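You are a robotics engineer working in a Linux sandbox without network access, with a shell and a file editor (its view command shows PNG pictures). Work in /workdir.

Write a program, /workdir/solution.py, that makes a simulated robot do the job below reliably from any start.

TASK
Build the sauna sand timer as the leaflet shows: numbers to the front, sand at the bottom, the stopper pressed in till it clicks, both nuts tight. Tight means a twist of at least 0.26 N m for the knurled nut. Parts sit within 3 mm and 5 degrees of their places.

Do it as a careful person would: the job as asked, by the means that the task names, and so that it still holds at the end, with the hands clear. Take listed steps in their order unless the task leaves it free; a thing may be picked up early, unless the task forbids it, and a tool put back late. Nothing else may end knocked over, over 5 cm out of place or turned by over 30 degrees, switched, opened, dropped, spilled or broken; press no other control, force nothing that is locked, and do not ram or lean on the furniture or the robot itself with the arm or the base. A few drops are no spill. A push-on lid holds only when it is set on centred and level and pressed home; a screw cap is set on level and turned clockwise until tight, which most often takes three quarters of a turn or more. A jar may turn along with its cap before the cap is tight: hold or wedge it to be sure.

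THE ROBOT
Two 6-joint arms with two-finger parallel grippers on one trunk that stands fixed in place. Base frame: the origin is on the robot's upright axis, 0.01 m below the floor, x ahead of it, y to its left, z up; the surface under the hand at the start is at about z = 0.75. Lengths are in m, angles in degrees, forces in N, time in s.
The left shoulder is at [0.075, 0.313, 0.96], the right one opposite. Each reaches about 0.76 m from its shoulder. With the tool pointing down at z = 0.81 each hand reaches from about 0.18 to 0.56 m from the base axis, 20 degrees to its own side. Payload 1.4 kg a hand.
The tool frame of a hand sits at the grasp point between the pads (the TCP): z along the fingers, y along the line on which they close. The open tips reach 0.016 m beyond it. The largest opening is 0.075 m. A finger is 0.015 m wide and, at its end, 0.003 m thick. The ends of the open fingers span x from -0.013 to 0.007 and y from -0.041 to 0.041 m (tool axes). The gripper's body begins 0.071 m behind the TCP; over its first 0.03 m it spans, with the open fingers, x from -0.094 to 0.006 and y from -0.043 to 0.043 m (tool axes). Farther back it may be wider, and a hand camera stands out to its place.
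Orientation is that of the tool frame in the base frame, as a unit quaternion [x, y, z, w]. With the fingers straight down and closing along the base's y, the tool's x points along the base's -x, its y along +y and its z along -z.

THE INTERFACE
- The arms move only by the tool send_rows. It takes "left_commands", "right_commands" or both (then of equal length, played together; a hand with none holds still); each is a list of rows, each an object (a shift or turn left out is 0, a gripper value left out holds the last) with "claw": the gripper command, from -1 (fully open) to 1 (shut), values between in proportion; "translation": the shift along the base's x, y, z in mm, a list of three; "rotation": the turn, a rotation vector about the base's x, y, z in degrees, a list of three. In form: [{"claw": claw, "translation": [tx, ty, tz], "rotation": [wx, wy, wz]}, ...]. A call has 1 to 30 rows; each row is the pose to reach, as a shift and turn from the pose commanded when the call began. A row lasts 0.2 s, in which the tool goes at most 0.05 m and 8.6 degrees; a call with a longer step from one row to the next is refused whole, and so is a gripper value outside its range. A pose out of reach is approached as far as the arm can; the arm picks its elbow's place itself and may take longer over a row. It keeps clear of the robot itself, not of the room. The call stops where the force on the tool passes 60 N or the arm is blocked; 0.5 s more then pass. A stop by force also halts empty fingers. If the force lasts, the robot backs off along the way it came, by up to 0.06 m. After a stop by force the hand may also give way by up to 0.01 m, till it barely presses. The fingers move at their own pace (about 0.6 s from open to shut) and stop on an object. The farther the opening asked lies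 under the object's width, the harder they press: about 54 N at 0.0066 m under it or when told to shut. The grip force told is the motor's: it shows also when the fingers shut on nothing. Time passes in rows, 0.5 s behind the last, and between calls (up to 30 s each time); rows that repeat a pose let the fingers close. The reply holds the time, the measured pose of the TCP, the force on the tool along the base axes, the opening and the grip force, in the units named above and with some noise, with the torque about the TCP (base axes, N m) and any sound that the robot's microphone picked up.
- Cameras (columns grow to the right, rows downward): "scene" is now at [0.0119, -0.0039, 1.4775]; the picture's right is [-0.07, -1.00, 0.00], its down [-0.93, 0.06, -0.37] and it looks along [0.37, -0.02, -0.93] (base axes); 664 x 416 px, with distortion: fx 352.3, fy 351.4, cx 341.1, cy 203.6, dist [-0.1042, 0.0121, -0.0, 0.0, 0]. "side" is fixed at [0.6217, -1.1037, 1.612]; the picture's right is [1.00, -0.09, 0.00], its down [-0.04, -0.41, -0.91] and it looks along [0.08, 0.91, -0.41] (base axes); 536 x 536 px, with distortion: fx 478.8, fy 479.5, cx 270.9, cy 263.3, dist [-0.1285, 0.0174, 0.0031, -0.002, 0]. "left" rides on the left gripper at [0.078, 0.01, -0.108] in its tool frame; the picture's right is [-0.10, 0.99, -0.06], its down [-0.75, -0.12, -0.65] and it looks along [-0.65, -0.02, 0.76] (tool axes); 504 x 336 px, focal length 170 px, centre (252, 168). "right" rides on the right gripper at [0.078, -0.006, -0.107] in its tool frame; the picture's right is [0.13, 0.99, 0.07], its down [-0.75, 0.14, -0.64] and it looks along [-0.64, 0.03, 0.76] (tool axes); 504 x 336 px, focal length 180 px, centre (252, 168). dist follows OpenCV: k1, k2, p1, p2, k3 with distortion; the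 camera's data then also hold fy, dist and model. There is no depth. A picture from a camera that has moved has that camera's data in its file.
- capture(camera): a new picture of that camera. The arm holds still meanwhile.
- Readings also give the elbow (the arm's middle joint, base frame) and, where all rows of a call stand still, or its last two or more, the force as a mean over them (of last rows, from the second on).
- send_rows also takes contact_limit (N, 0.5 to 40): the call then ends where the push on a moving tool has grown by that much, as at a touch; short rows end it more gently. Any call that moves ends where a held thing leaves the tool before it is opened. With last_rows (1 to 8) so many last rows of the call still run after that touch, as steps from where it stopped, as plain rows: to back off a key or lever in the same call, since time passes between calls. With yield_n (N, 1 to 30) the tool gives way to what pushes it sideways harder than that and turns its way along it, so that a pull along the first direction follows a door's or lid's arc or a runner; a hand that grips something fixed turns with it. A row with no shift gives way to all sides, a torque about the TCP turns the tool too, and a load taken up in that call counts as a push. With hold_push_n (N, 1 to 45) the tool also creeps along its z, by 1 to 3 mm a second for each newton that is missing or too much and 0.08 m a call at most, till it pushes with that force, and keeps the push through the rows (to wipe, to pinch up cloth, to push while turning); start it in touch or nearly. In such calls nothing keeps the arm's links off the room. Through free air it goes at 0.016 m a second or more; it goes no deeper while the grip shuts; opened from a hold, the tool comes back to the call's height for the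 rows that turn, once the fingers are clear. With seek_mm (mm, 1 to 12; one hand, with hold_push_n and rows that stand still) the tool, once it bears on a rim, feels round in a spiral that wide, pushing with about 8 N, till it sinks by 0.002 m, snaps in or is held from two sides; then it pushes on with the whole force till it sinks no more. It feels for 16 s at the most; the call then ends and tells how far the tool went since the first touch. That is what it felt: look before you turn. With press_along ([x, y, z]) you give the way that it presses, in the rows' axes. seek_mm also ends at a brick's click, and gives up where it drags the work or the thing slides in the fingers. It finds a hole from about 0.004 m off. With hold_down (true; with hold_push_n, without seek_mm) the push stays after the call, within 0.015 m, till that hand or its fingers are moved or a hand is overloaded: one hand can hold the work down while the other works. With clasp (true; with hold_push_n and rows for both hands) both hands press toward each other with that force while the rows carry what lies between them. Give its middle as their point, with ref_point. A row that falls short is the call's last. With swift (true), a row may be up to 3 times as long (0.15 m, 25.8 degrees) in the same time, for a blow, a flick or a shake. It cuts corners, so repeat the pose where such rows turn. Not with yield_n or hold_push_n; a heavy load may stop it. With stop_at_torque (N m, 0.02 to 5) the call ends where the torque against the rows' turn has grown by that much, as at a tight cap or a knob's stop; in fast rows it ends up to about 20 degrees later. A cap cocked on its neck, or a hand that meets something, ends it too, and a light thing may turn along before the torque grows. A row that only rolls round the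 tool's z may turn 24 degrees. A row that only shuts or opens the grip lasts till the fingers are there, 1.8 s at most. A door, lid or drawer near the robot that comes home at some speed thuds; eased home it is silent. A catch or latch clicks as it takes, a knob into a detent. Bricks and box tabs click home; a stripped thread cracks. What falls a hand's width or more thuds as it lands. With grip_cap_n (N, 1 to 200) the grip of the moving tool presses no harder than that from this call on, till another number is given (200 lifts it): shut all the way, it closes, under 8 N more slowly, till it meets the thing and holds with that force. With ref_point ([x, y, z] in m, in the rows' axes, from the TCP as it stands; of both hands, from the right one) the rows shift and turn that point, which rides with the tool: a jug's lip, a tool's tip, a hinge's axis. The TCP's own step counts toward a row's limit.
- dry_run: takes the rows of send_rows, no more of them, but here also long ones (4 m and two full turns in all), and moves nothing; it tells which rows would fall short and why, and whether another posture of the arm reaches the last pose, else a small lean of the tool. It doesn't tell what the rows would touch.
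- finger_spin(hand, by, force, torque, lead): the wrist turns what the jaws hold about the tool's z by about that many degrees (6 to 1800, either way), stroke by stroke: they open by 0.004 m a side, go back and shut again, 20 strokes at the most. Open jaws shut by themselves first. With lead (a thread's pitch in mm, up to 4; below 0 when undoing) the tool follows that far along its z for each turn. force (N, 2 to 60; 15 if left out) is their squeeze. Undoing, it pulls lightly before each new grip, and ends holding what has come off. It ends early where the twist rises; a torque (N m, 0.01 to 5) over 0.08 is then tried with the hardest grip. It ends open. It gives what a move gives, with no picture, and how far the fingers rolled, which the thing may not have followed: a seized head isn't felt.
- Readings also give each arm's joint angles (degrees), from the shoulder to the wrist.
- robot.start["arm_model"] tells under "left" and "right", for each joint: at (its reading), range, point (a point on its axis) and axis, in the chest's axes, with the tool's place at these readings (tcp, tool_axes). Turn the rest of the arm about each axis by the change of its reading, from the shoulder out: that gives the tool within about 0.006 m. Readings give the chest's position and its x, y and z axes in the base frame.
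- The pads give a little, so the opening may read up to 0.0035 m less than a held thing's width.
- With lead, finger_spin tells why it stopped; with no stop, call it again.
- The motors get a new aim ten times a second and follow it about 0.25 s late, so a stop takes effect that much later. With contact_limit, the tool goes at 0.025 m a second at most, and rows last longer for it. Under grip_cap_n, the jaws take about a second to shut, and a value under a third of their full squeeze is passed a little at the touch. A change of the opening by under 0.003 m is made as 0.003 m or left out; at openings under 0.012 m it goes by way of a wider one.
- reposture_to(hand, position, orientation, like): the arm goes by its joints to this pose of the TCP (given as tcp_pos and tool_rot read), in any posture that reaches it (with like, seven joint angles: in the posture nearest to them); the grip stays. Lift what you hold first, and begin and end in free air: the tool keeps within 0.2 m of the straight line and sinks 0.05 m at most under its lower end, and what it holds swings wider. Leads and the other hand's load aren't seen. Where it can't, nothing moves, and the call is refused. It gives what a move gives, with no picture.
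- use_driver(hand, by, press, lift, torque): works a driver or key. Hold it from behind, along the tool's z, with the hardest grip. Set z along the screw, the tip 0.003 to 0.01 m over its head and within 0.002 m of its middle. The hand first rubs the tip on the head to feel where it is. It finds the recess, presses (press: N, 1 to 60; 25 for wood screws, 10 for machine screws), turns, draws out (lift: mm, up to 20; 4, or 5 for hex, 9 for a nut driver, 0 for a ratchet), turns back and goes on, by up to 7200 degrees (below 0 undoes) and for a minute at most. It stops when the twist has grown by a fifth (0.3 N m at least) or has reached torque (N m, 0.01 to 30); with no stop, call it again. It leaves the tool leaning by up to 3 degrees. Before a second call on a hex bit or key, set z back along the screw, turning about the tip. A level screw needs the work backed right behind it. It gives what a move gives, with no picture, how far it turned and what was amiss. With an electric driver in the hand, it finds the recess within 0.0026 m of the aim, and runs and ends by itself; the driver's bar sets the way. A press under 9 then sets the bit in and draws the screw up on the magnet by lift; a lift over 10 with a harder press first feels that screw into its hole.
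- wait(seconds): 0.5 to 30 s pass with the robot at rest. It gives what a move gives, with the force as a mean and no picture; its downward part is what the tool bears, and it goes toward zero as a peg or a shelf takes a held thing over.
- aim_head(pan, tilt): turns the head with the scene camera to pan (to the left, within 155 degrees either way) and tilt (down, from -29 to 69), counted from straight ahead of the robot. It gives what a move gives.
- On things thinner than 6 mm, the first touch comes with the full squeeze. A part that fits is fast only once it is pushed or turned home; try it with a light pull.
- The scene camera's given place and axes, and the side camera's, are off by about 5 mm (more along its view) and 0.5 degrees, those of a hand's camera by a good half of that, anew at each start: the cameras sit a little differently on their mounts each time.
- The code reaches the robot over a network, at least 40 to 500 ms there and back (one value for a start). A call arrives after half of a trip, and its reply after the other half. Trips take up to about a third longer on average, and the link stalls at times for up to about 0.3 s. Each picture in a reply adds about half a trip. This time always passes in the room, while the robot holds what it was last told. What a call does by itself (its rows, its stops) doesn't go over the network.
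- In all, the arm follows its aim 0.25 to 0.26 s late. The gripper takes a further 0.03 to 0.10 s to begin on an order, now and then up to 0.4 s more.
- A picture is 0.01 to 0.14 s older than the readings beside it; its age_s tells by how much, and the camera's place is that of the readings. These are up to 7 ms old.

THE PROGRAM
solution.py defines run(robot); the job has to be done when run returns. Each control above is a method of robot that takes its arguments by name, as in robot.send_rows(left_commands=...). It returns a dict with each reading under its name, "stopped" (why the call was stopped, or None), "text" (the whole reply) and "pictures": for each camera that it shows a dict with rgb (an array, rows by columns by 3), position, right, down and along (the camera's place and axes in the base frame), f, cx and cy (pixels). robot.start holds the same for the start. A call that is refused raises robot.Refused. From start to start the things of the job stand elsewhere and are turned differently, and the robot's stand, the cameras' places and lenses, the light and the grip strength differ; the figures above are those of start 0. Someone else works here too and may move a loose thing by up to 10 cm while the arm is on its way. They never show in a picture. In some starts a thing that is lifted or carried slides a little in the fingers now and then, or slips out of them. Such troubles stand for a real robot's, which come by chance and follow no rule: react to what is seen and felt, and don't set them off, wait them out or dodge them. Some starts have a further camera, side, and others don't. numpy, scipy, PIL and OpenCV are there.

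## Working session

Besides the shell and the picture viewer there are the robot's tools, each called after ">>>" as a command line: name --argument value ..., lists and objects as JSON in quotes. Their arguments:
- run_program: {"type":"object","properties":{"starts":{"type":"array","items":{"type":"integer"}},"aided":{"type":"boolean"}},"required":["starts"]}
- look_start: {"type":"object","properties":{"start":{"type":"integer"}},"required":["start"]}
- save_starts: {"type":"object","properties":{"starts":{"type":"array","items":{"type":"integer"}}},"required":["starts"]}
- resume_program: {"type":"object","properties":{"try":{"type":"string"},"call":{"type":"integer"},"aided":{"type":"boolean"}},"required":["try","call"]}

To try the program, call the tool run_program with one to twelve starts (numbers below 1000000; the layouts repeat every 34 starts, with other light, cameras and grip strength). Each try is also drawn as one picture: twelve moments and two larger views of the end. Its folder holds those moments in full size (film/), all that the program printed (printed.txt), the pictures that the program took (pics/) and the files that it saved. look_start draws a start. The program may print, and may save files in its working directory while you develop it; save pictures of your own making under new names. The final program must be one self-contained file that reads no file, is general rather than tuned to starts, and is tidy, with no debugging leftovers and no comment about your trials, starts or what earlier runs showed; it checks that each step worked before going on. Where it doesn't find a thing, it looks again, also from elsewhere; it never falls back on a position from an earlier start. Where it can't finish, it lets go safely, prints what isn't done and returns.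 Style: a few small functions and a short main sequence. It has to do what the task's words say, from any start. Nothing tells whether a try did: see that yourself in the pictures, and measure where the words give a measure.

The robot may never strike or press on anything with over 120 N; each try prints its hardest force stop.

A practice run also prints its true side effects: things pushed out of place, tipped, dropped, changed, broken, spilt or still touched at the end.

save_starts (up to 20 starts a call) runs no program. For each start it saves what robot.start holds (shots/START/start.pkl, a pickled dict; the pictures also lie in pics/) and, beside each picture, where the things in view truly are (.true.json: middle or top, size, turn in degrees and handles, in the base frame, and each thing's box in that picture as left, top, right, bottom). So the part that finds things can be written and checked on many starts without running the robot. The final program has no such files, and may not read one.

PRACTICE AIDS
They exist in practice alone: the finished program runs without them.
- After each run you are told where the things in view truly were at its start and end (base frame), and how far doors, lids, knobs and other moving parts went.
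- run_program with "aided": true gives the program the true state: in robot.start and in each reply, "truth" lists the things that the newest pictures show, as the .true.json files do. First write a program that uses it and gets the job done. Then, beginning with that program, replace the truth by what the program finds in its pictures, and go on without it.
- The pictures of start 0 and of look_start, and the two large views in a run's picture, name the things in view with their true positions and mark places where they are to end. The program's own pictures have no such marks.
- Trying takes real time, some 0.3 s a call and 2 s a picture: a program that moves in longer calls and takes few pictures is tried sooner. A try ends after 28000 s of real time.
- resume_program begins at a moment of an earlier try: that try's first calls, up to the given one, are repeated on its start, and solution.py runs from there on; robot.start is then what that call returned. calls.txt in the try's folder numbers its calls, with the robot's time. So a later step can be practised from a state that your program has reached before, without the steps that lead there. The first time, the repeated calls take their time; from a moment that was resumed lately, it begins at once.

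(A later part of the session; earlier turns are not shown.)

```bash
cd /workdir; cat src/80_steps.py src/85_finish.py; cat dev/m1.py
```

```text
# ---------------------------------------------------------------- taking parts

SLIP = np.array([4 * MM, 0.5 * MM, 4 * MM, 3 * DEG, 8 * DEG, 2 * DEG])
GRASP_DOUBT = np.array([1 * MM, 0.7 * MM, 1 * MM, 0.7 * DEG, 1.0 * DEG, 0.7 * DEG])
DIP = 3 * MM
NUDGED = doubt(0.5, 0, 0, 0.4)


def confirm(rig, pictures, name, doubts):
    """Says if the part is about where it is thought to be, and follows it if it has shifted."""
    model = rig.model
    trial = refit(model, pictures, name, doubts)
    before, after = (edge_lengths(m, pictures, name)[0] for m in (model, trial))
    say('sight', name, sighting(model, pictures, name), sighting(trial, pictures, name), before, after)
    if after > 1.15 * before + 1 and is_seen(trial, pictures, name):
        say('SHIFTED', name, (trial.values[name] - model.values[name])[:3, 3] / MM, turn_between(model.values[name], trial.values[name]) / DEG)
        model.adopt(trial)
    return is_seen(model, pictures, name)


def on_mat(model, name):
    """The point of the board under a part."""
    return model.where(name, "board")[:3, 3] * (1, 1, 0)


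def take_stock(rig):
    """Looks over the mat with the hands out of the way, and follows loose parts that were moved."""
    model = rig.model
    for hand in HANDS:
        rig.park(hand)
    pictures = rig.look("scene")
    for name in PARTS:
        if model.parents[name] == "board" and sighting(model, pictures, name) < 0.6 * CLEAR[kind(name)]:
            say('missing', name, sighting(model, pictures, name))
            locate(model, pictures[0], name, on_mat(model, name), 0.12)


def search_for(rig, name):
    """Looks for a part with the hands' cameras: where it was last, and then all over the mat."""
    model = rig.model
    for near in (on_mat(model, name), *grid(0.25, 0, 0.25)):
        hand, T = steepest_pose(model, carry(model.where("board"), near * (1, 0.5, 0) + (0, -0.05, 0.19)))
        rig.park(OTHER[hand])
        rig.travel(hand, T)
        pictures = rig.look(hand, unsure=[name])
        if confirm(rig, pictures, name, doubt(5, 0.5, 0.5, 3)) or any(
                locate(model, pictures[0], name, near, 0.18, fallen) for fallen in (False, True)):
            return
    raise Trouble(f"the {name} is nowhere to be seen")


def print_on_scale(model, picture):
    """Which face of the scale the picture shows (1 for the front), and how clearly it bears print."""
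    T = inverse(model.camera_frame(picture)[0]) @ model.where("scale")
    side = -np.sign(inverse(T)[1, 3])
    face = (grid(21, 28, 1)[:, [0, 2, 1]] + (0, -2.5 * side, 52)).reshape(57, 43, 3) * MM * model.size
    shade = sample(picture.tint[..., 2], picture.project(carry(T, face)))
    return side, np.percentile(cv2.morphologyEx(shade, cv2.MORPH_BLACKHAT, np.ones((11, 1))), 90)


def read_scale(rig):
    """Looks at a face of the scale from close by, to tell its front from its back."""
    model, at = rig.model, rig.model.where("scale")
    targets, along = carry(at, KIT["scale"].corners), at[:3, 1] + (0.01, 0, 0)
    score, T, hand = max(((*view_pose(model, hand, targets, along), hand) for hand in HANDS), key=score_of)
    if not score:
        raise Trouble("the scale's face can't be seen")
    rig.park(OTHER[hand])
    rig.travel(hand, T)
    pictures = rig.look(hand)
    if not confirm(rig, pictures, "scale", doubt(5, 0.5, 2, 8)):
        raise Trouble("the scale is no longer there")
    side, marks = print_on_scale(model, pictures[0])
    say('marks', side, marks)
    if (marks > 0.05) != (side > 0):
        model.turn_round("scale")


def look_in_hand(rig, name, cameras):
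    """Sees how the held part lies in the fingers. Pictures of it much alike must not add up, so each look starts afresh."""
    model, hand = rig.model, rig.model.parents[name]
    pictures = rig.look(*cameras, unsure=[name])
    if model.opening[hand] < EMPTY:
        raise Trouble(f"the {name} has slipped out")
    step = np.zeros(len(model.spread))
    step[model.slots[name]] = to_step(inverse(rig.grasp) @ model.values[name])
    model.put(name, rig.grasp, np.zeros(6), hand)
    model.unsettle(name, GRASP_DOUBT)
    model.fit(pictures, [name], step=step)
    confirm(rig, pictures, name, SLIP)
    say('held', (model.values[name] - rig.grasp)[:3, 3] / MM, turn_between(rig.grasp, model.values[name]) / DEG, 'at', (inverse(place_of(model, name)) @ model.where(name))[:3, 3] / MM)


def clearing_height(model, name, T):
    """How far the hand has to rise from T till its fingertips are well above the part."""
    return max(0.02, carry(model.where(name), KIT[name].cloud * model.size)[:, 2].max() + 0.035 - T[2, 3])


def take(rig, name):
    model, grip = rig.model, choose_grip(rig.model, name)
    hand = grip.hand

    def goal(height):
        return lifted(model.where(name) @ grip.pose, height)

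    def open_for(height):
        rig.open(hand, Room(model, hand).best_opening(goal(height), grip.width)[1])

    rig.park(OTHER[hand])
    open_for(0.008)
    rig.travel(hand, goal(clearing_height(model, name, goal(0))))
    for height in (0.008, 0):
        if not confirm(rig, rig.look(hand), name, doubt(5, 0.5, 0.5, 3)):
            raise Trouble(f"the {name} is no longer there")
        open_for(height)
        rig.settle(hand, PINCH, goal(height) @ PINCH, 1.3 * MM + height / 2)
    rig.shut(hand, PARTS[name].squeeze)
    say('width', grip.width / MM, model.opening[hand] / MM, rig.reply[hand + '_finger_force'])
    if model.opening[hand] < EMPTY or abs(model.opening[hand] + 1 * MM - grip.width) > 4 * MM:
        raise Trouble(f"the fingers missed the {name}")
    model.hang(name, hand)
    rig.grasp = model.values[name]
    rig.slide(hand, lifted(model.where(hand), 0.04), 0.005)
    look_in_hand(rig, name, [hand])


# ---------------------------------------------------------------- putting parts down

def watch(rig, name, poses):
    """Brings the free hand's camera beside the held part's poses, if it can. Gives the cameras to look with."""
    model, hand = rig.model, rig.model.parents[name]
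    works = [at @ inverse(model.values[name]) for at in poses]
    targets = carry(poses[-1], np.vstack([circle(12, z, sides=6) for z in (-8, 2, 8)]) * MM)
    along = np.cross(UP, (poses[-1] - works[-1] @ model.values[hand + " lens"])[:3, 3])
    score, T = view_pose(model, OTHER[hand], targets, along, works)
    say('view', score)
    if score:
        with contextlib.suppress(Trouble):
            rig.travel(OTHER[hand], T)
            return [hand, OTHER[hand]]
    rig.park(OTHER[hand])
    return [hand]


def lower(rig, name, goal):
    """Lowers the held part to a pose, in steps that grow. Says if it got there, or met something on the way."""
    model, hand, held_back, stride = rig.model, rig.model.parents[name], 0, 4 * MM
    while held_back < 3 * MM:
        miss = (goal - model.where(name))[:3, 3]
        say('   lower', miss / MM, rig.lag(hand) / MM, rig.force(hand))
        if miss[2] > -1.2 * MM:
            return True
        drop = min(stride, max(2 * MM, -miss[2]))
        rig.nudge(hand, np.append(0.5 * miss[:2] * (drop > 10 * MM), -drop))
        sunk = (goal - model.where(name))[2, 3] - miss[2]
        held_back, stride = (0, min(3 * stride, 0.036)) if sunk > 0.6 * drop else (held_back + drop - sunk, 2 * MM)
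    say('STUCK', (model.where(name) - goal)[:3, 3] / MM, rig.force(hand))
    return (model.where(name) - goal)[2, 3] < 2 * MM


def start_thread(rig, name):
    """Turns the held nut a little on its rod. Says if it then holds against a light pull."""
    model, hand = rig.model, rig.model.parents[name]
    turns = (rig.turned(hand, model.where(name), angle) for angle in np.linspace(0, FIRST_TURN, 11)[1:])
    rig.follow(hand, [rig.command(hand), *itertools.takewhile(lambda T: ease(model, hand, T) > 0, turns)])
    height = model.where(name)[2, 3]
    say('turned', (inverse(place_of(model, name)) @ model.where(name))[:3, 3] / MM, rig.force(hand))
    for rise in (0.012, 0.004, 0.004, 0.004):
        rig.nudge(hand, rise * UP)
        say('pull', (model.where(name)[2, 3] - height) / MM, rig.force(hand))
        if rig.force(hand)[2] < -4 or model.where(name)[2, 3] > height + 0.005:
            break
    return model.where(name)[2, 3] < height + 0.005


def goes_in(rig, name, spin, offset):
    """Brings the held part down once, a little off its place. Says if it went all the way in."""
    model, hand, rim = rig.model, rig.model.parents[name], rim_height(rig.model, name)
    dip = 1.5 * MM if kind(name) == "nut" else DIP
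    aim = pose(offset) @ place_of(model, name, rim - dip) @ spin
    rig.hop(hand, aim @ inverse(model.values[name]))
    say('tap', offset / MM, (model.where(name) - aim)[:3, 3] / MM + offset / MM, turn_between(aim, model.where(name)) / DEG, rig.force(hand))
    if kind(name) == "nut":
        return start_thread(rig, name)
    return ((model.where(name) - aim)[2, 3] < 0.65 * DIP
            and lower(rig, name, place_of(model, name, PARTS[name].slack * MM) @ spin))


def feel_in(rig, name, spin, cameras):
    """Looks at the held part just above its place, and tries spots ever farther round it till it goes in."""
    model, hand, rim = rig.model, rig.model.parents[name], rim_height(rig.model, name)
    angles = itertools.count(0, 137.5 * DEG)
    for spread in np.array([0.55, 0.55, 0.7, 0.85, 1.0]) * MM:
        for height in (0.009, 0.0035):
            rig.settle(hand, model.values[name], place_of(model, name, rim + height) @ spin, height / 2)
            look_in_hand(rig, name, cameras)
        for count in range(6):
            if goes_in(rig, name, spin, spread * np.sqrt(count) * turn(2, next(angles))[:3, 0]):
                return
        model.loosen("base", NUDGED)
    raise Trouble(f"the {name} doesn't go in")


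def let_go(rig, name, parent):
    model, hand = rig.model, rig.model.parents[name]
    model.hang(name, parent)
    room, width = Room(model, hand), model.opening[hand]
    rig.open(hand, room.best_opening(model.where(hand), width)[1])
    rig.slide(hand, lifted(model.where(hand), 0.01 + clearing_height(model, name, model.where(hand))), 0.006)


def set_down(rig, name):
    """Leaves the held part on the mat, where it can be gripped in another way."""
    model, hand, at = rig.model, rig.model.parents[name], choose_stopover(rig.model, name)
    spot = inverse(model.where("board")) @ at
    say('spot', spot[:3, 3] / MM, heading(spot) / DEG, spot[:3, 2])
    rig.park(OTHER[hand])
    rig.travel(hand, lifted(at, 0.03) @ inverse(model.values[name]))
    for height in (0.01, 0):
        look_in_hand(rig, name, [hand])
        rig.settle(hand, model.values[name], lifted(model.where("board") @ spot, height), 2 * MM + height / 4)
    let_go(rig, name, "board")
    model.put(name, spot, resting_doubt(name), "board")
    if not confirm(rig, rig.look(hand), name, doubt(4, 0.2, 0.2, 4)):
        raise Trouble(f"the {name} did not stay standing")
    say('rests', model.values[name][:3, 3] / MM, model.values[name][:2, 2] / DEG)


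def insert(rig, name, spin):
    model, hand, rim = rig.model, rig.model.parents[name], rim_height(rig.model, name)
    rig.park(OTHER[hand])
    rig.travel(hand, way_in(model, name)[1] @ spin @ inverse(model.values[name]))
    cameras = watch(rig, name, [way_in(model, name)[0] @ spin, place_of(model, name, rim) @ spin])
    feel_in(rig, name, spin, cameras)
    if kind(name) == "nut":
        rig.nudge(hand, rig.lag(hand) * UP)
    if name == "scale":
        # Twisted a little, it bears on both walls of its slot, which keeps it upright.
        rig.follow(hand, [rig.turned(hand, model.where(name), angle * DEG) for angle in (1, 2, 3, 4)])
    let_go(rig, name, "base")
    place = place_of(model, name, rim if kind(name) == "nut" else 0) @ spin
    model.put(name, inverse(model.where("base")) @ place, doubt(0.5, 1.5, 0.7, 0.3), "base")
    model.loosen("base", NUDGED)
    seen = confirm(rig, rig.look(*cameras), name, doubt(1, 5, 2, 1))
    say('placed', seen, model.values[name][:3, 3] / MM / model.size, model.values[name][:2, 2] / DEG, 'base', model.values['base'][:3, 3] / MM)


def back_off(rig):
    """Brings both hands up out of the work, and opens those that hold no part."""
    model = rig.model
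    for hand in set(HANDS) - rig.parked:
        load = rig.load(hand)
        if load and model.opening[hand] < EMPTY:
            model.hang(load[0], "board")
        with contextlib.suppress(Trouble):
            if not rig.load(hand):
                rig.open(hand, model.opening[hand] + min(PLAYS))
            rig.slide(hand, lifted(model.where(hand), 0.04), 0.005)


def mount(rig, name):
    """Puts a part in its place, by way of the mat if one grip won't do, and tries again after a mishap."""
    model, missing = rig.model, False
    for _ in range(10):
        try:
            if model.parents[name] not in HANDS:
                take_stock(rig)
                if missing:
                    search_for(rig, name)
                if name == "scale":
                    read_scale(rig)
                take(rig, name)
            missing = False
            score, spin = best_spin(model, name, way_in(model, name))
            say('spin', score)
            if score > 0.05:
                return insert(rig, name, spin)
            set_down(rig, name)
        except Trouble as trouble:
            print(f"Trying again: {trouble}.")
            back_off(rig)
            missing = True
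    raise Trouble(f"the {name} could not be put in")


# ---------------------------------------------------------------- pressing and screwing

TIGHT = 0.5


def press_stopper(rig):
    """Presses straight down on the stopper, harder and harder, till it clicks."""
    model = rig.model

    def top():
        return carry(model.where("stopper"), UP * 0.023 * model.size)

    hand, T = steepest_pose(model, top())
    rig.park(OTHER[hand])
    rig.shut(hand, 20)
    rig.travel(hand, lifted(T, 0.02))
    rig.look(hand)
    rig.settle(hand, FINGERTIP, pose(top() + 0.003 * UP, T[:3, :3]), 1.5 * MM)
    joints, leaning = joint_angles(hand, rig.aim[hand])[0], rig.leaning(hand, top())
    say(hand, model.joints[hand] / DEG, leaning / DEG * 10)
    for force in range(3, 55, 3):
        rig.drive(hand, [joints + leaning * f for f in (force - 2, force - 1, force, force)])
        say(' press', force, rig.force(hand), ((model.where(hand) @ FINGERTIP)[:3, 3] - top()) / MM)
        clicked = "snap" in rig.reply["text"] or "click" in rig.reply["text"]
        if clicked:
            break
    say('pressed', force, clicked)
    rig.drive(hand, [joints + leaning * f for f in (force + 2, force + 3, *range(force + 3, -1, -3))])
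    rig.slide(hand, lifted(T, 0.025), 0.005)
    model.loosen("stopper", doubt(0.3, 1.5, 0.5, 0))
    model.loosen("base", NUDGED)
    if not clicked:
        raise Trouble("the stopper did not click")


def wind_up(rig, hand, name, friction):
    """Turns the gripped nut on in small steps. Says if the twist got high enough."""
    rig.shut(hand, 200)
    for _ in range(16):
        T = rig.turned(hand, rig.model.where(name), 3 * DEG)
        if ease(rig.model, hand, T) < 0:
            break
        rig.follow(hand, [T] * 4)
        say(' wind', rig.twist(hand, name), friction, rig.force(hand))
        if rig.twist(hand, name) - friction > TIGHT:
            return True
    return False


def tighten(rig, name):
    """Runs a nut down its rod stroke by stroke, and turns it tight."""
    model, (hand, stroke) = rig.model, longest_stroke(rig.model, name)
    frictions = [0.06]
    say('stroke', hand, len(stroke) * 6, np.arcsin(-stroke[0][2, 2]) / DEG)

    def foot(height=0.0):
        return pose(model.where(name)[:3, 3] + height * UP)

    rig.park(OTHER[hand])
    rig.open(hand, NUT_OPENING)
    rig.travel(hand, foot(0.025) @ stroke[0])
    for count in range(12 * 60 // len(stroke)):
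        if count % 2 == 0:
            seen = confirm(rig, rig.look(hand), name, doubt(0.5, 2, 0.5, 0))
            say(' nut', seen, model.values[name][:3, 3] / MM / model.size)
        rig.settle(hand, PINCH, foot() @ stroke[0] @ PINCH, 1.5 * MM)
        rig.shut(hand, 35)
        offset, tight = pose((inverse(foot() @ stroke[0]) @ model.where(hand))[:3, 3] * (1, 0, 1)), False
        try:
            rig.follow(hand, [foot() @ T @ offset for T in stroke], stop_at_torque=0.2)
            frictions.append(rig.twist(hand, name))
            say(' turned', frictions[-1], rig.force(hand), (model.where(hand) - foot() @ stroke[-1] @ offset)[:3, 3] / MM)
        except Trouble:
            tight = wind_up(rig, hand, name, np.median(frictions))
            say('wound', count, tight, rig.twist(hand, name), np.median(frictions), model.values[name][2, 3] / MM / model.size)
            rig.follow(hand, [model.where(hand)])
        rig.open(hand, NUT_OPENING)
        if tight:
            rig.slide(hand, lifted(model.where(hand), 0.035), 0.006)
            return
        reached = np.argmin([np.linalg.norm(turn_between(T, model.where(hand))) for T in stroke])
        rig.follow(hand, [foot(0.007) @ T for T in stroke[reached::-1]])
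        model.loosen(name, doubt(0, 0.7, 0, 0))
        model.loosen("base", NUDGED)
    raise Trouble(f"{name} did not get tight")


def run(robot):
    rig = Rig(robot)
    if 'board' not in rig.model.values: survey(rig)
    if not hasattr(rig, 'done'): rig.done = set()
    for name in PARTS:
        if name in rig.done: continue
        if rig.model.parents[name] != 'base': mount(rig, name)
        if name == 'stopper': press_stopper(rig)
        if kind(name) == 'nut': tighten(rig, name)
        rig.done.add(name)
    for hand in HANDS: rig.park(hand)
    rig.look('scene')
```

```bash
cd /workdir; cat src/40_picture.py src/50_model.py
```

```text
# ---------------------------------------------------------------- pictures

def sample(image, uv):
    """The image's values at any array of pixel positions."""
    flat = uv.reshape(-1, 2).astype(np.float32)
    grid = np.resize(flat, (len(flat) // 1024 + 1, 1024, 2))
    values = cv2.remap(image, grid, None, cv2.INTER_LINEAR, borderMode=cv2.BORDER_REPLICATE)
    return values.reshape(-1, *image.shape[2:])[:len(flat)].reshape(uv.shape[:-1] + image.shape[2:])


class Picture:
    """One picture with its lens, and its edges."""

    def __init__(self, camera, shot):
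        self.camera = camera
        self.rgb = shot["rgb"].astype(np.float32)
        self.size = np.array(self.rgb.shape[1::-1])
        axes = Rotation.from_matrix(np.column_stack([shot["right"], shot["down"], shot["along"]]))
        self.told_pose = pose(shot["position"], axes.as_matrix())
        self.focal = np.array([shot["f"], shot.get("fy", shot["f"])])
        self.centre = np.array([shot["cx"], shot["cy"]]) - 0.5
        self.distortion = shot.get("dist")
        self.smooth = cv2.GaussianBlur(self.rgb, (0, 0), 0.6)
        self.grains = {0: self.edge_directions()}
        red, green, blue = np.log(self.smooth + 8).transpose(2, 0, 1)
        self.tint = np.dstack([red - green, blue - green, green])

    def edge_directions(self):
        """Per pixel, the doubled angle of the edge as a vector that is 1 long at a clear edge."""
        light = cv2.GaussianBlur(self.rgb.mean(2), (0, 0), 2)[..., None] + 40
        gx, gy = (cv2.Scharr(self.smooth, -1, *d) / 32 / light for d in ((1, 0), (0, 1)))
        xx, yy, xy = (gx * gx).sum(2), (gy * gy).sum(2), (gx * gy).sum(2)
        grain = np.dstack([xx - yy, 2 * xy]) / (xx + yy + 0.05 ** 2)[..., None]
        grain[[0, -1]] = grain[:, [0, -1]] = 0
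        return grain

    def project(self, points):
        """Pixels of points that are given in the camera's frame."""
        flat = points[..., :2] / np.maximum(points[..., 2:], 1e-3)
        if self.distortion is not None:
            k1, k2, p1, p2, k3 = self.distortion
            x, y = flat[..., :1], flat[..., 1:]
            r = x * x + y * y
            flat = (flat * (1 + k1 * r + k2 * r ** 2 + k3 * r ** 3 + 2 * p1 * y + 2 * p2 * x)
                    + r * [p2, p1])
        return flat * self.focal + self.centre

    def rays(self, uv):
        flat = (np.asarray(uv, float).reshape(-1, 2) - self.centre) / self.focal
        if self.distortion is not None:
            flat = cv2.undistortPoints(flat[:, None], np.eye(3), np.array(self.distortion, float))[:, 0]
        return np.column_stack([flat, np.ones(len(flat))])

    def shows(self, uv, margin=3):
        return ((uv > margin) & (uv < self.size - 1 - margin)).all(-1)

    def match(self, uv, normals, blur=0):
        """How well the picture's edges at these pixels run across the normals, from -1 to 1."""
        if blur not in self.grains:
            self.grains[blur] = cv2.GaussianBlur(self.grains[0], (0, 0), blur)
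        found = sample(self.grains[blur], uv)
        x, y = normals[..., 0], normals[..., 1]
        return found[..., 0] * (x * x - y * y) + found[..., 1] * 2 * x * y

    def mat_edge(self, uv, normals, blur):
        """How much cooler the colour is on the mat's side of these pixels than on the table's."""
        warmth = cv2.GaussianBlur(self.tint[..., 0].clip(-0.15, 0.25), (0, 0), blur)
        return 3 * (sample(warmth, uv - normals * blur) - sample(warmth, uv + normals * blur))

    def edges_across(self, uv, normals, reach, count=4):
        """The clearest edges along each normal: their offsets in pixels, and their strengths."""
        steps = np.arange(-reach - 1, reach + 1.1, 0.5)
        lines = uv[:, None] + steps[:, None] * normals[:, None]
        along = (normals[:, ::-1] * [1, -1])[:, None]
        colours = sum(sample(self.smooth, lines + shift * along) for shift in (-0.8, 0, 0.8)) / 3
        slope = np.linalg.norm(colours[:, 2:] - colours[:, :-2], axis=2)
        before, peak, after = slope[:, :-2], slope[:, 1:-1], slope[:, 2:]
        offsets = steps[2:-2] + 0.25 * (after - before) / np.maximum(2 * peak - before - after, 1e-6)
        contrast = peak / (colours[:, 2:-2].mean(2) + 40)
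        strengths = (np.clip(self.match(lines[:, 2:-2], normals[:, None]), 0, 1) ** 2
                     * contrast / (contrast + 0.1) * ((peak > before) & (peak >= after)))
        best = np.argsort(-strengths, axis=1)[:, :count]
        return (np.clip(np.take_along_axis(offsets, best, 1), -2 * reach, 2 * reach),
                np.take_along_axis(strengths, best, 1))


# ---------------------------------------------------------------- the model of the scene

JOINT_ZERO_DOUBT = np.array([0.4, 0.3, 0.4, 1.6, 1.6, 2.5]) * DEG
JOINT_PLAY = np.array([0.15, 0.1, 0.12, 0.18, 0.18, 0.18]) * DEG
BACKLASH = np.array([0.15, 0, 0, 0, 0.05, 0.05]) * DEG
PLAY_MEMORY = 1.5 * DEG
EDGE_NOISE = 0.6

Outline = namedtuple("Outline", "picture name points uv normals outward")


def doubt(across, up, tilt, yaw):
    """The standard deviations of a pose, from mm and degrees."""
    return np.array([across * MM, across * MM, up * MM, tilt * DEG, tilt * DEG, yaw * DEG])


def adjoint(T):
    """Takes a small shift and turn in a frame's own axes to the same motion in the outer frame."""
    A = np.zeros((6, 6))
    A[:3, :3] = A[3:, 3:] = T[:3, :3]
    A[:3, 3:] = np.cross(T[:3, 3], T[:3, :3].T).T
    return A


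def blocked(eye, points, planes):
    """Which of the lines of sight from the eye to the points pass through a convex solid."""
    start = planes[:, :3] @ eye + planes[:, 3] + 0.5 * MM
    change = (points - eye) @ planes[:, :3].T
    crossing = -start / np.where(np.abs(change) < 1e-12, 1e-12, change)
    enter = np.where(change < 0, crossing, 0).max(1)
    leave = np.where(change < 0, 1, crossing).min(1)
    return np.maximum(enter, 0) < np.minimum(leave, 1)


def crowded(outline):
    """Which points lie on inner edges that run too close beside others to be told from them."""
    offsets, normals = outline.uv - outline.uv[:, None], outline.normals
    across, along = (np.einsum("ijk,ik->ij", offsets, way) for way in (normals, normals[:, ::-1] * [1, -1]))
    across = np.where(outline.outward[:, None], across * outline.outward[:, None], np.abs(across))
    return ((np.abs(normals @ normals.T) > 0.85) & (np.abs(along) < 1.5) & (across > 0.3) & (across < 3)).any(1)


def without(outline, dropped):
    return Outline(*outline[:2], *(part[~dropped] for part in outline[2:]))


class Model:
    """Where all things are, and how far the readings are off, with their joint covariance.

    Every thing has a pose in the frame of its parent: the board, the base, or a hand.
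    """

    def __init__(self):
        self.slots, self.values, self.parents = {}, {}, {}
        self.spread = np.zeros((0, 0))
        self.joints, self.backlash, self.opening, self.mat_tint = {}, {}, {}, {}
        self.put("size", np.array([0.96]), [0.04])
        self.put("scene", np.eye(4), doubt(5, 5, 0.5, 0.5) * [1, 1, 1.5, 1, 1, 1])
        for hand in HANDS:
            self.put(hand + " root", pose(arm_root(hand)) @ turn(1, -0.9 * DEG), doubt(6, 3, 0.5, 0.2))
            self.put(hand + " zeros", np.zeros(6), JOINT_ZERO_DOUBT)
            self.put(hand, np.eye(4), doubt(1, 1, 0.3, 0.3), hand + " wrist")
            self.put(hand + " play", np.zeros(6), JOINT_PLAY)

    @property
    def size(self):
        return self.values["size"][0]

    def put(self, name, value, doubts, parent=None):
        """Sets an estimate afresh."""
        if name not in self.slots:
            self.slots[name] = slice(len(self.spread), len(self.spread) + len(doubts))
            self.spread = np.pad(self.spread, (0, len(doubts)))
        slot = self.slots[name]
        self.spread[slot] = self.spread[:, slot] = 0
        self.values[name], self.parents[name] = value, parent
        self.loosen(name, doubts)

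    def loosen(self, name, doubts):
        slot = self.slots[name]
        self.spread[slot, slot] += np.diag(np.square(doubts))

    def unsettle(self, name, doubts):
        """Allows for a part having shifted along its parent's axes; if it is held, about the fingers' ends."""
        T = self.values[name]
        change = adjoint(inverse(T) @ (PINCH if self.parents[name] in HANDS else pose(T[:3, 3]))) * doubts
        self.spread[self.slots[name], self.slots[name]] += change @ change.T

    def turn_round(self, name):
        """Swaps a thing's front and back."""
        signs = np.ones(len(self.spread))
        signs[self.slots[name]] = (-1, -1, 1, -1, -1, 1)
        self.values[name], self.spread = self.values[name] @ turn(2, np.pi), self.spread * np.outer(signs, signs)

    def read(self, hand, told, opening):
        """Takes in a hand's readings. The farther its joints went, the less is known of their play."""
        joints = joint_angles(hand, told)[0]
        moved = joints - self.joints.get(hand, joints)
        self.backlash[hand] = (self.backlash.get(hand, 0) - moved).clip(-BACKLASH, BACKLASH)
        kept = np.exp(-np.abs(moved) / PLAY_MEMORY)
        slot = self.slots[hand + " play"]
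        self.values[hand + " play"] = self.values[hand + " play"] * kept
        self.spread[slot] *= kept[:, None]
        self.spread[:, slot] *= kept
        self.loosen(hand + " play", JOINT_PLAY * np.sqrt(1 - kept ** 2))
        self.joints[hand], self.opening[hand] = joints, opening

    def joint_errors(self, hand):
        return self.values[hand + " zeros"] + self.values[hand + " play"] + self.backlash[hand]

    def root_error(self, hand):
        return self.values[hand + " root"] @ pose(-arm_root(hand))

    def joints_for(self, hand, T):
        """The joint readings at which the hand truly has this pose, and the arm's length left over."""
        joints, spare = joint_angles(hand, inverse(self.root_error(hand)) @ T @ inverse(self.values[hand]))
        return joints - self.joint_errors(hand), spare

    def hand_at(self, hand, joints):
        """The hand's true pose at these joint readings."""
        T = arm_frames(hand, joints + self.joint_errors(hand))[0]
        return self.root_error(hand) @ T @ self.values[hand]

    def frame(self, name):
        """A thing's pose in the robot's frame, and how each estimate would move it."""
        motion = np.zeros((6, len(self.spread)))
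        if name is None:
            return np.eye(4), motion
        if name.endswith(" wrist"):
            hand = name.split()[0]
            root, motion = self.root_error(hand), self.frame(hand + " root")[1]
            T, points, axes = arm_frames(hand, self.joints[hand] + self.joint_errors(hand))
            screws = adjoint(root) @ np.vstack([np.cross(points, axes).T, axes.T])
            motion[:, self.slots[hand + " zeros"]] = motion[:, self.slots[hand + " play"]] = screws
            return root @ T, motion
        if name == "mat":
            return self.frame("board")
        if name in FINGERS:
            hand, side = FINGERS[name]
            T, motion = self.frame(hand)
            return T @ pose((0, side * self.opening[hand] / 2, 0)), motion
        T, motion = self.frame(self.parents[name])
        T = T @ self.values[name]
        motion[:, self.slots[name]] = adjoint(T)
        return T, motion

    def where(self, name, seen_from=None):
        return inverse(self.frame(seen_from)[0]) @ self.frame(name)[0]

    def hang(self, name, parent):
        """Lets a thing ride with another parent from where it is now."""
        (T, motion), (frame, frame_motion) = self.frame(name), self.frame(parent)
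        change = np.eye(len(self.spread))
        change[self.slots[name]] = adjoint(inverse(T)) @ (motion - frame_motion)
        self.spread = change @ self.spread @ change.T
        self.values[name], self.parents[name] = inverse(frame) @ T, parent

    def camera_frame(self, picture):
        if picture.camera in HANDS:
            return self.frame(picture.camera + " lens")
        T = picture.told_pose @ self.values["scene"]
        motion = np.zeros((6, len(self.spread)))
        motion[:, self.slots["scene"]] = adjoint(T)
        return T, motion

    def scale_of(self, name):
        return self.size if name in KIT else 1.0

    def things(self):
        return [name for name in SHAPES if name in self.values or name in FINGERS]

    def hidden(self, eye, points, ignore=()):
        """Which points cannot be seen from the eye."""
        hidden = np.zeros(len(points), bool)
        for name in set(self.things()) - set(ignore):
            T, scale = inverse(self.where(name)), self.scale_of(name)
            local_eye, local = carry(T, eye) / scale, carry(T, points) / scale
            near = np.flatnonzero(blocked(local_eye, local, SHAPES[name].bounds))
            for _, planes in SHAPES[name].solids if len(near) else ():
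                hidden[near] |= blocked(local_eye, local[near], planes)
        return hidden

    def outline(self, picture, name, T, most=400):
        """The edges that a thing shows when it stands at T in the camera's frame."""
        shape, scale = SHAPES[name], self.scale_of(name)
        points = shape.points * scale
        facing = np.einsum("nij,nj->ni", shape.faces, inverse(T)[:3, 3] - points) > 0
        rim = facing[:, 0] != facing[:, 1]
        index = np.flatnonzero(rim | shape.sharp & facing[:, 0])
        seen = carry(T, points[index])
        uv = picture.project(seen)
        runs = (picture.project(carry(T, points[index] + shape.runs[index] * scale / 100)) - uv) * 100
        lengths = np.linalg.norm(runs, axis=1) * (picture.shows(uv) & (seen[:, 2] > 0.02))
        spacing = max(2.0, lengths.sum() / most)
        chosen = np.diff(np.cumsum(lengths) // spacing, prepend=0) > 0
        index, uv, normals = index[chosen], uv[chosen], unit(runs[chosen])[:, ::-1] * [1, -1]
        past = picture.project(carry(T, points[index] + shape.faces[index].sum(1) * 0.1 * MM)) - uv
        outward = np.sign((past * normals).sum(1)) * rim[index]
        return Outline(picture, name, shape.points[index], uv, normals, outward)

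    def outlines(self, pictures, names):
        """The visible edges of these things as they are thought to stand."""
        poses, visible = [self.where(name) for name in names], []
        for picture in pictures:
            camera = self.camera_frame(picture)[0]
            found = [self.outline(picture, name, inverse(camera) @ T) for name, T in zip(names, poses)]
            points = [carry(T, o.points * self.scale_of(o.name)) for o, T in zip(found, poses)]
            hidden = self.hidden(camera[:3, 3], np.vstack(points))
            hidden = np.split(hidden, np.cumsum([len(p) for p in points])[:-1])
            visible += [without(o, h) for o, h in zip(found, hidden) if (~h).sum() > 5]
        return visible

    def pixels(self, outline, directions):
        """Where an outline's points show now, and how each estimate moves them along the directions."""
        picture = outline.picture
        (camera, camera_motion), (T, motion) = self.camera_frame(picture), self.frame(outline.name)
        points = carry(T, outline.points * self.scale_of(outline.name))
        seen = carry(inverse(camera), points)
        uv = picture.project(seen)
        slopes = np.column_stack([((picture.project(seen + axis * 1e-6) - uv) * directions).sum(1) * 1e6
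                                  for axis in camera[:3, :3]])
        rows = np.hstack([slopes, np.cross(points, slopes)]) @ (motion - camera_motion)
        if outline.name in KIT:
            rows[:, self.slots["size"]] = (slopes @ T[:3, :3] * outline.points).sum(1, keepdims=True)
        return uv, rows

    def shift(self, values, step):
        """Sets the estimates to these values, changed by the step."""
        self.values = {name: value + step[self.slots[name]] if value.ndim == 1
                       else value @ from_step(step[self.slots[name]]) for name, value in values.items()}

    def evidence(self, outline, edges, blur):
        """The normal equations that pull an outline onto the picture's edges near it."""
        offsets, strengths = edges
        uv, rows = self.pixels(outline, outline.normals)
        misses = offsets - ((uv - outline.uv) * outline.normals).sum(1, keepdims=True)
        pulls = strengths * np.exp(-0.5 * (misses / blur) ** 2)
        miss = (pulls * misses).sum(1) / (pulls.sum(1) + 1e-9)
        weights = pulls.sum(1) / (pulls.sum(1) + 0.15) / max(blur / 2, EDGE_NOISE) ** 2
        # Blur and light shift and swell a whole outline a little, which says nothing of its place.
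        loose = np.column_stack([outline.normals * 0.15, outline.outward * 0.3])
        both = np.column_stack([rows, miss])
        cross = (loose.T * weights) @ both
        sums = (both.T * weights) @ both - cross.T @ np.linalg.solve(
            np.eye(3) + (loose.T * weights) @ loose, cross)
        return sums[:-1, :-1], sums[:-1, -1]

    def fit(self, pictures, names, blurs=(2.0, 1.4, 1.0, 0.8, 0.7), step=None):
        """Brings the estimates in line with the edges that these things show in the pictures."""
        before, count = dict(self.values), len(self.spread)
        step = np.zeros(count) if step is None else step
        self.shift(before, step)
        outlines = [without(o, crowded(o)) for o in self.outlines(pictures, names)]
        if not outlines:
            return
        edges = [o.picture.edges_across(o.uv, o.normals, 2.5 * blurs[0] + 1) for o in outlines]
        for blur in np.repeat(blurs, 2):
            parts = [self.evidence(o, e, blur) for o, e in zip(outlines, edges)]
            stiffness, pull = sum(p[0] for p in parts), sum(p[1] for p in parts)
            spread = np.linalg.solve(np.eye(count) + self.spread @ stiffness, self.spread)
            step = spread @ (pull + stiffness @ step)
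            self.shift(before, step)
        self.spread = (spread + spread.T) / 2

    def search(self, pictures, names, judge=Picture.match, blurs=(2.5, 1.5, 1.0, 0.7)):
        """Tries many likely changes of the estimates, and gives the one that suits the pictures best."""
        outlines = self.outlines(pictures, names)
        if not outlines:
            return np.zeros(len(self.spread))
        every = sum(len(o.uv) for o in outlines) // 250 + 1
        uv, normals, slopes, sources = (np.concatenate(parts)[::every] for parts in zip(*(
            (o.uv, o.normals, np.stack([self.pixels(o, way[None])[1] for way in np.eye(2)], 1),
             np.full(len(o.uv), pictures.index(o.picture))) for o in outlines)))
        sizes, ways = np.linalg.eigh(self.spread)
        root = ways * np.sqrt(sizes.clip(0))
        shifts, gains, mixes = np.linalg.svd(slopes.reshape(-1, len(root)) @ root, full_matrices=False)
        best, dice = np.zeros((1, 6)), np.random.default_rng(0)
        for scatter, blur, count in zip((1, 0.4, 0.15, 0.06), blurs, (2000, 600, 400, 300)):
            tries = best[dice.integers(len(best), size=count)] + dice.normal(size=(count, 6)) * scatter
            tries = np.vstack([best, tries])
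            moved = uv + (tries @ (shifts * gains)[:, :6].T).reshape(len(tries), -1, 2)
            scores = sum(judge(pictures[i], moved[:, sources == i], normals[sources == i], blur).sum(1)
                         for i in set(sources)) / len(uv)
            best = tries[np.argsort(0.002 * (tries ** 2).sum(1) - scores)[:15]]
        return root @ mixes[:6].T @ best[0]

    def copy(self):
        return copy.deepcopy(self)

    def adopt(self, other):
        vars(self).update(vars(other))
```

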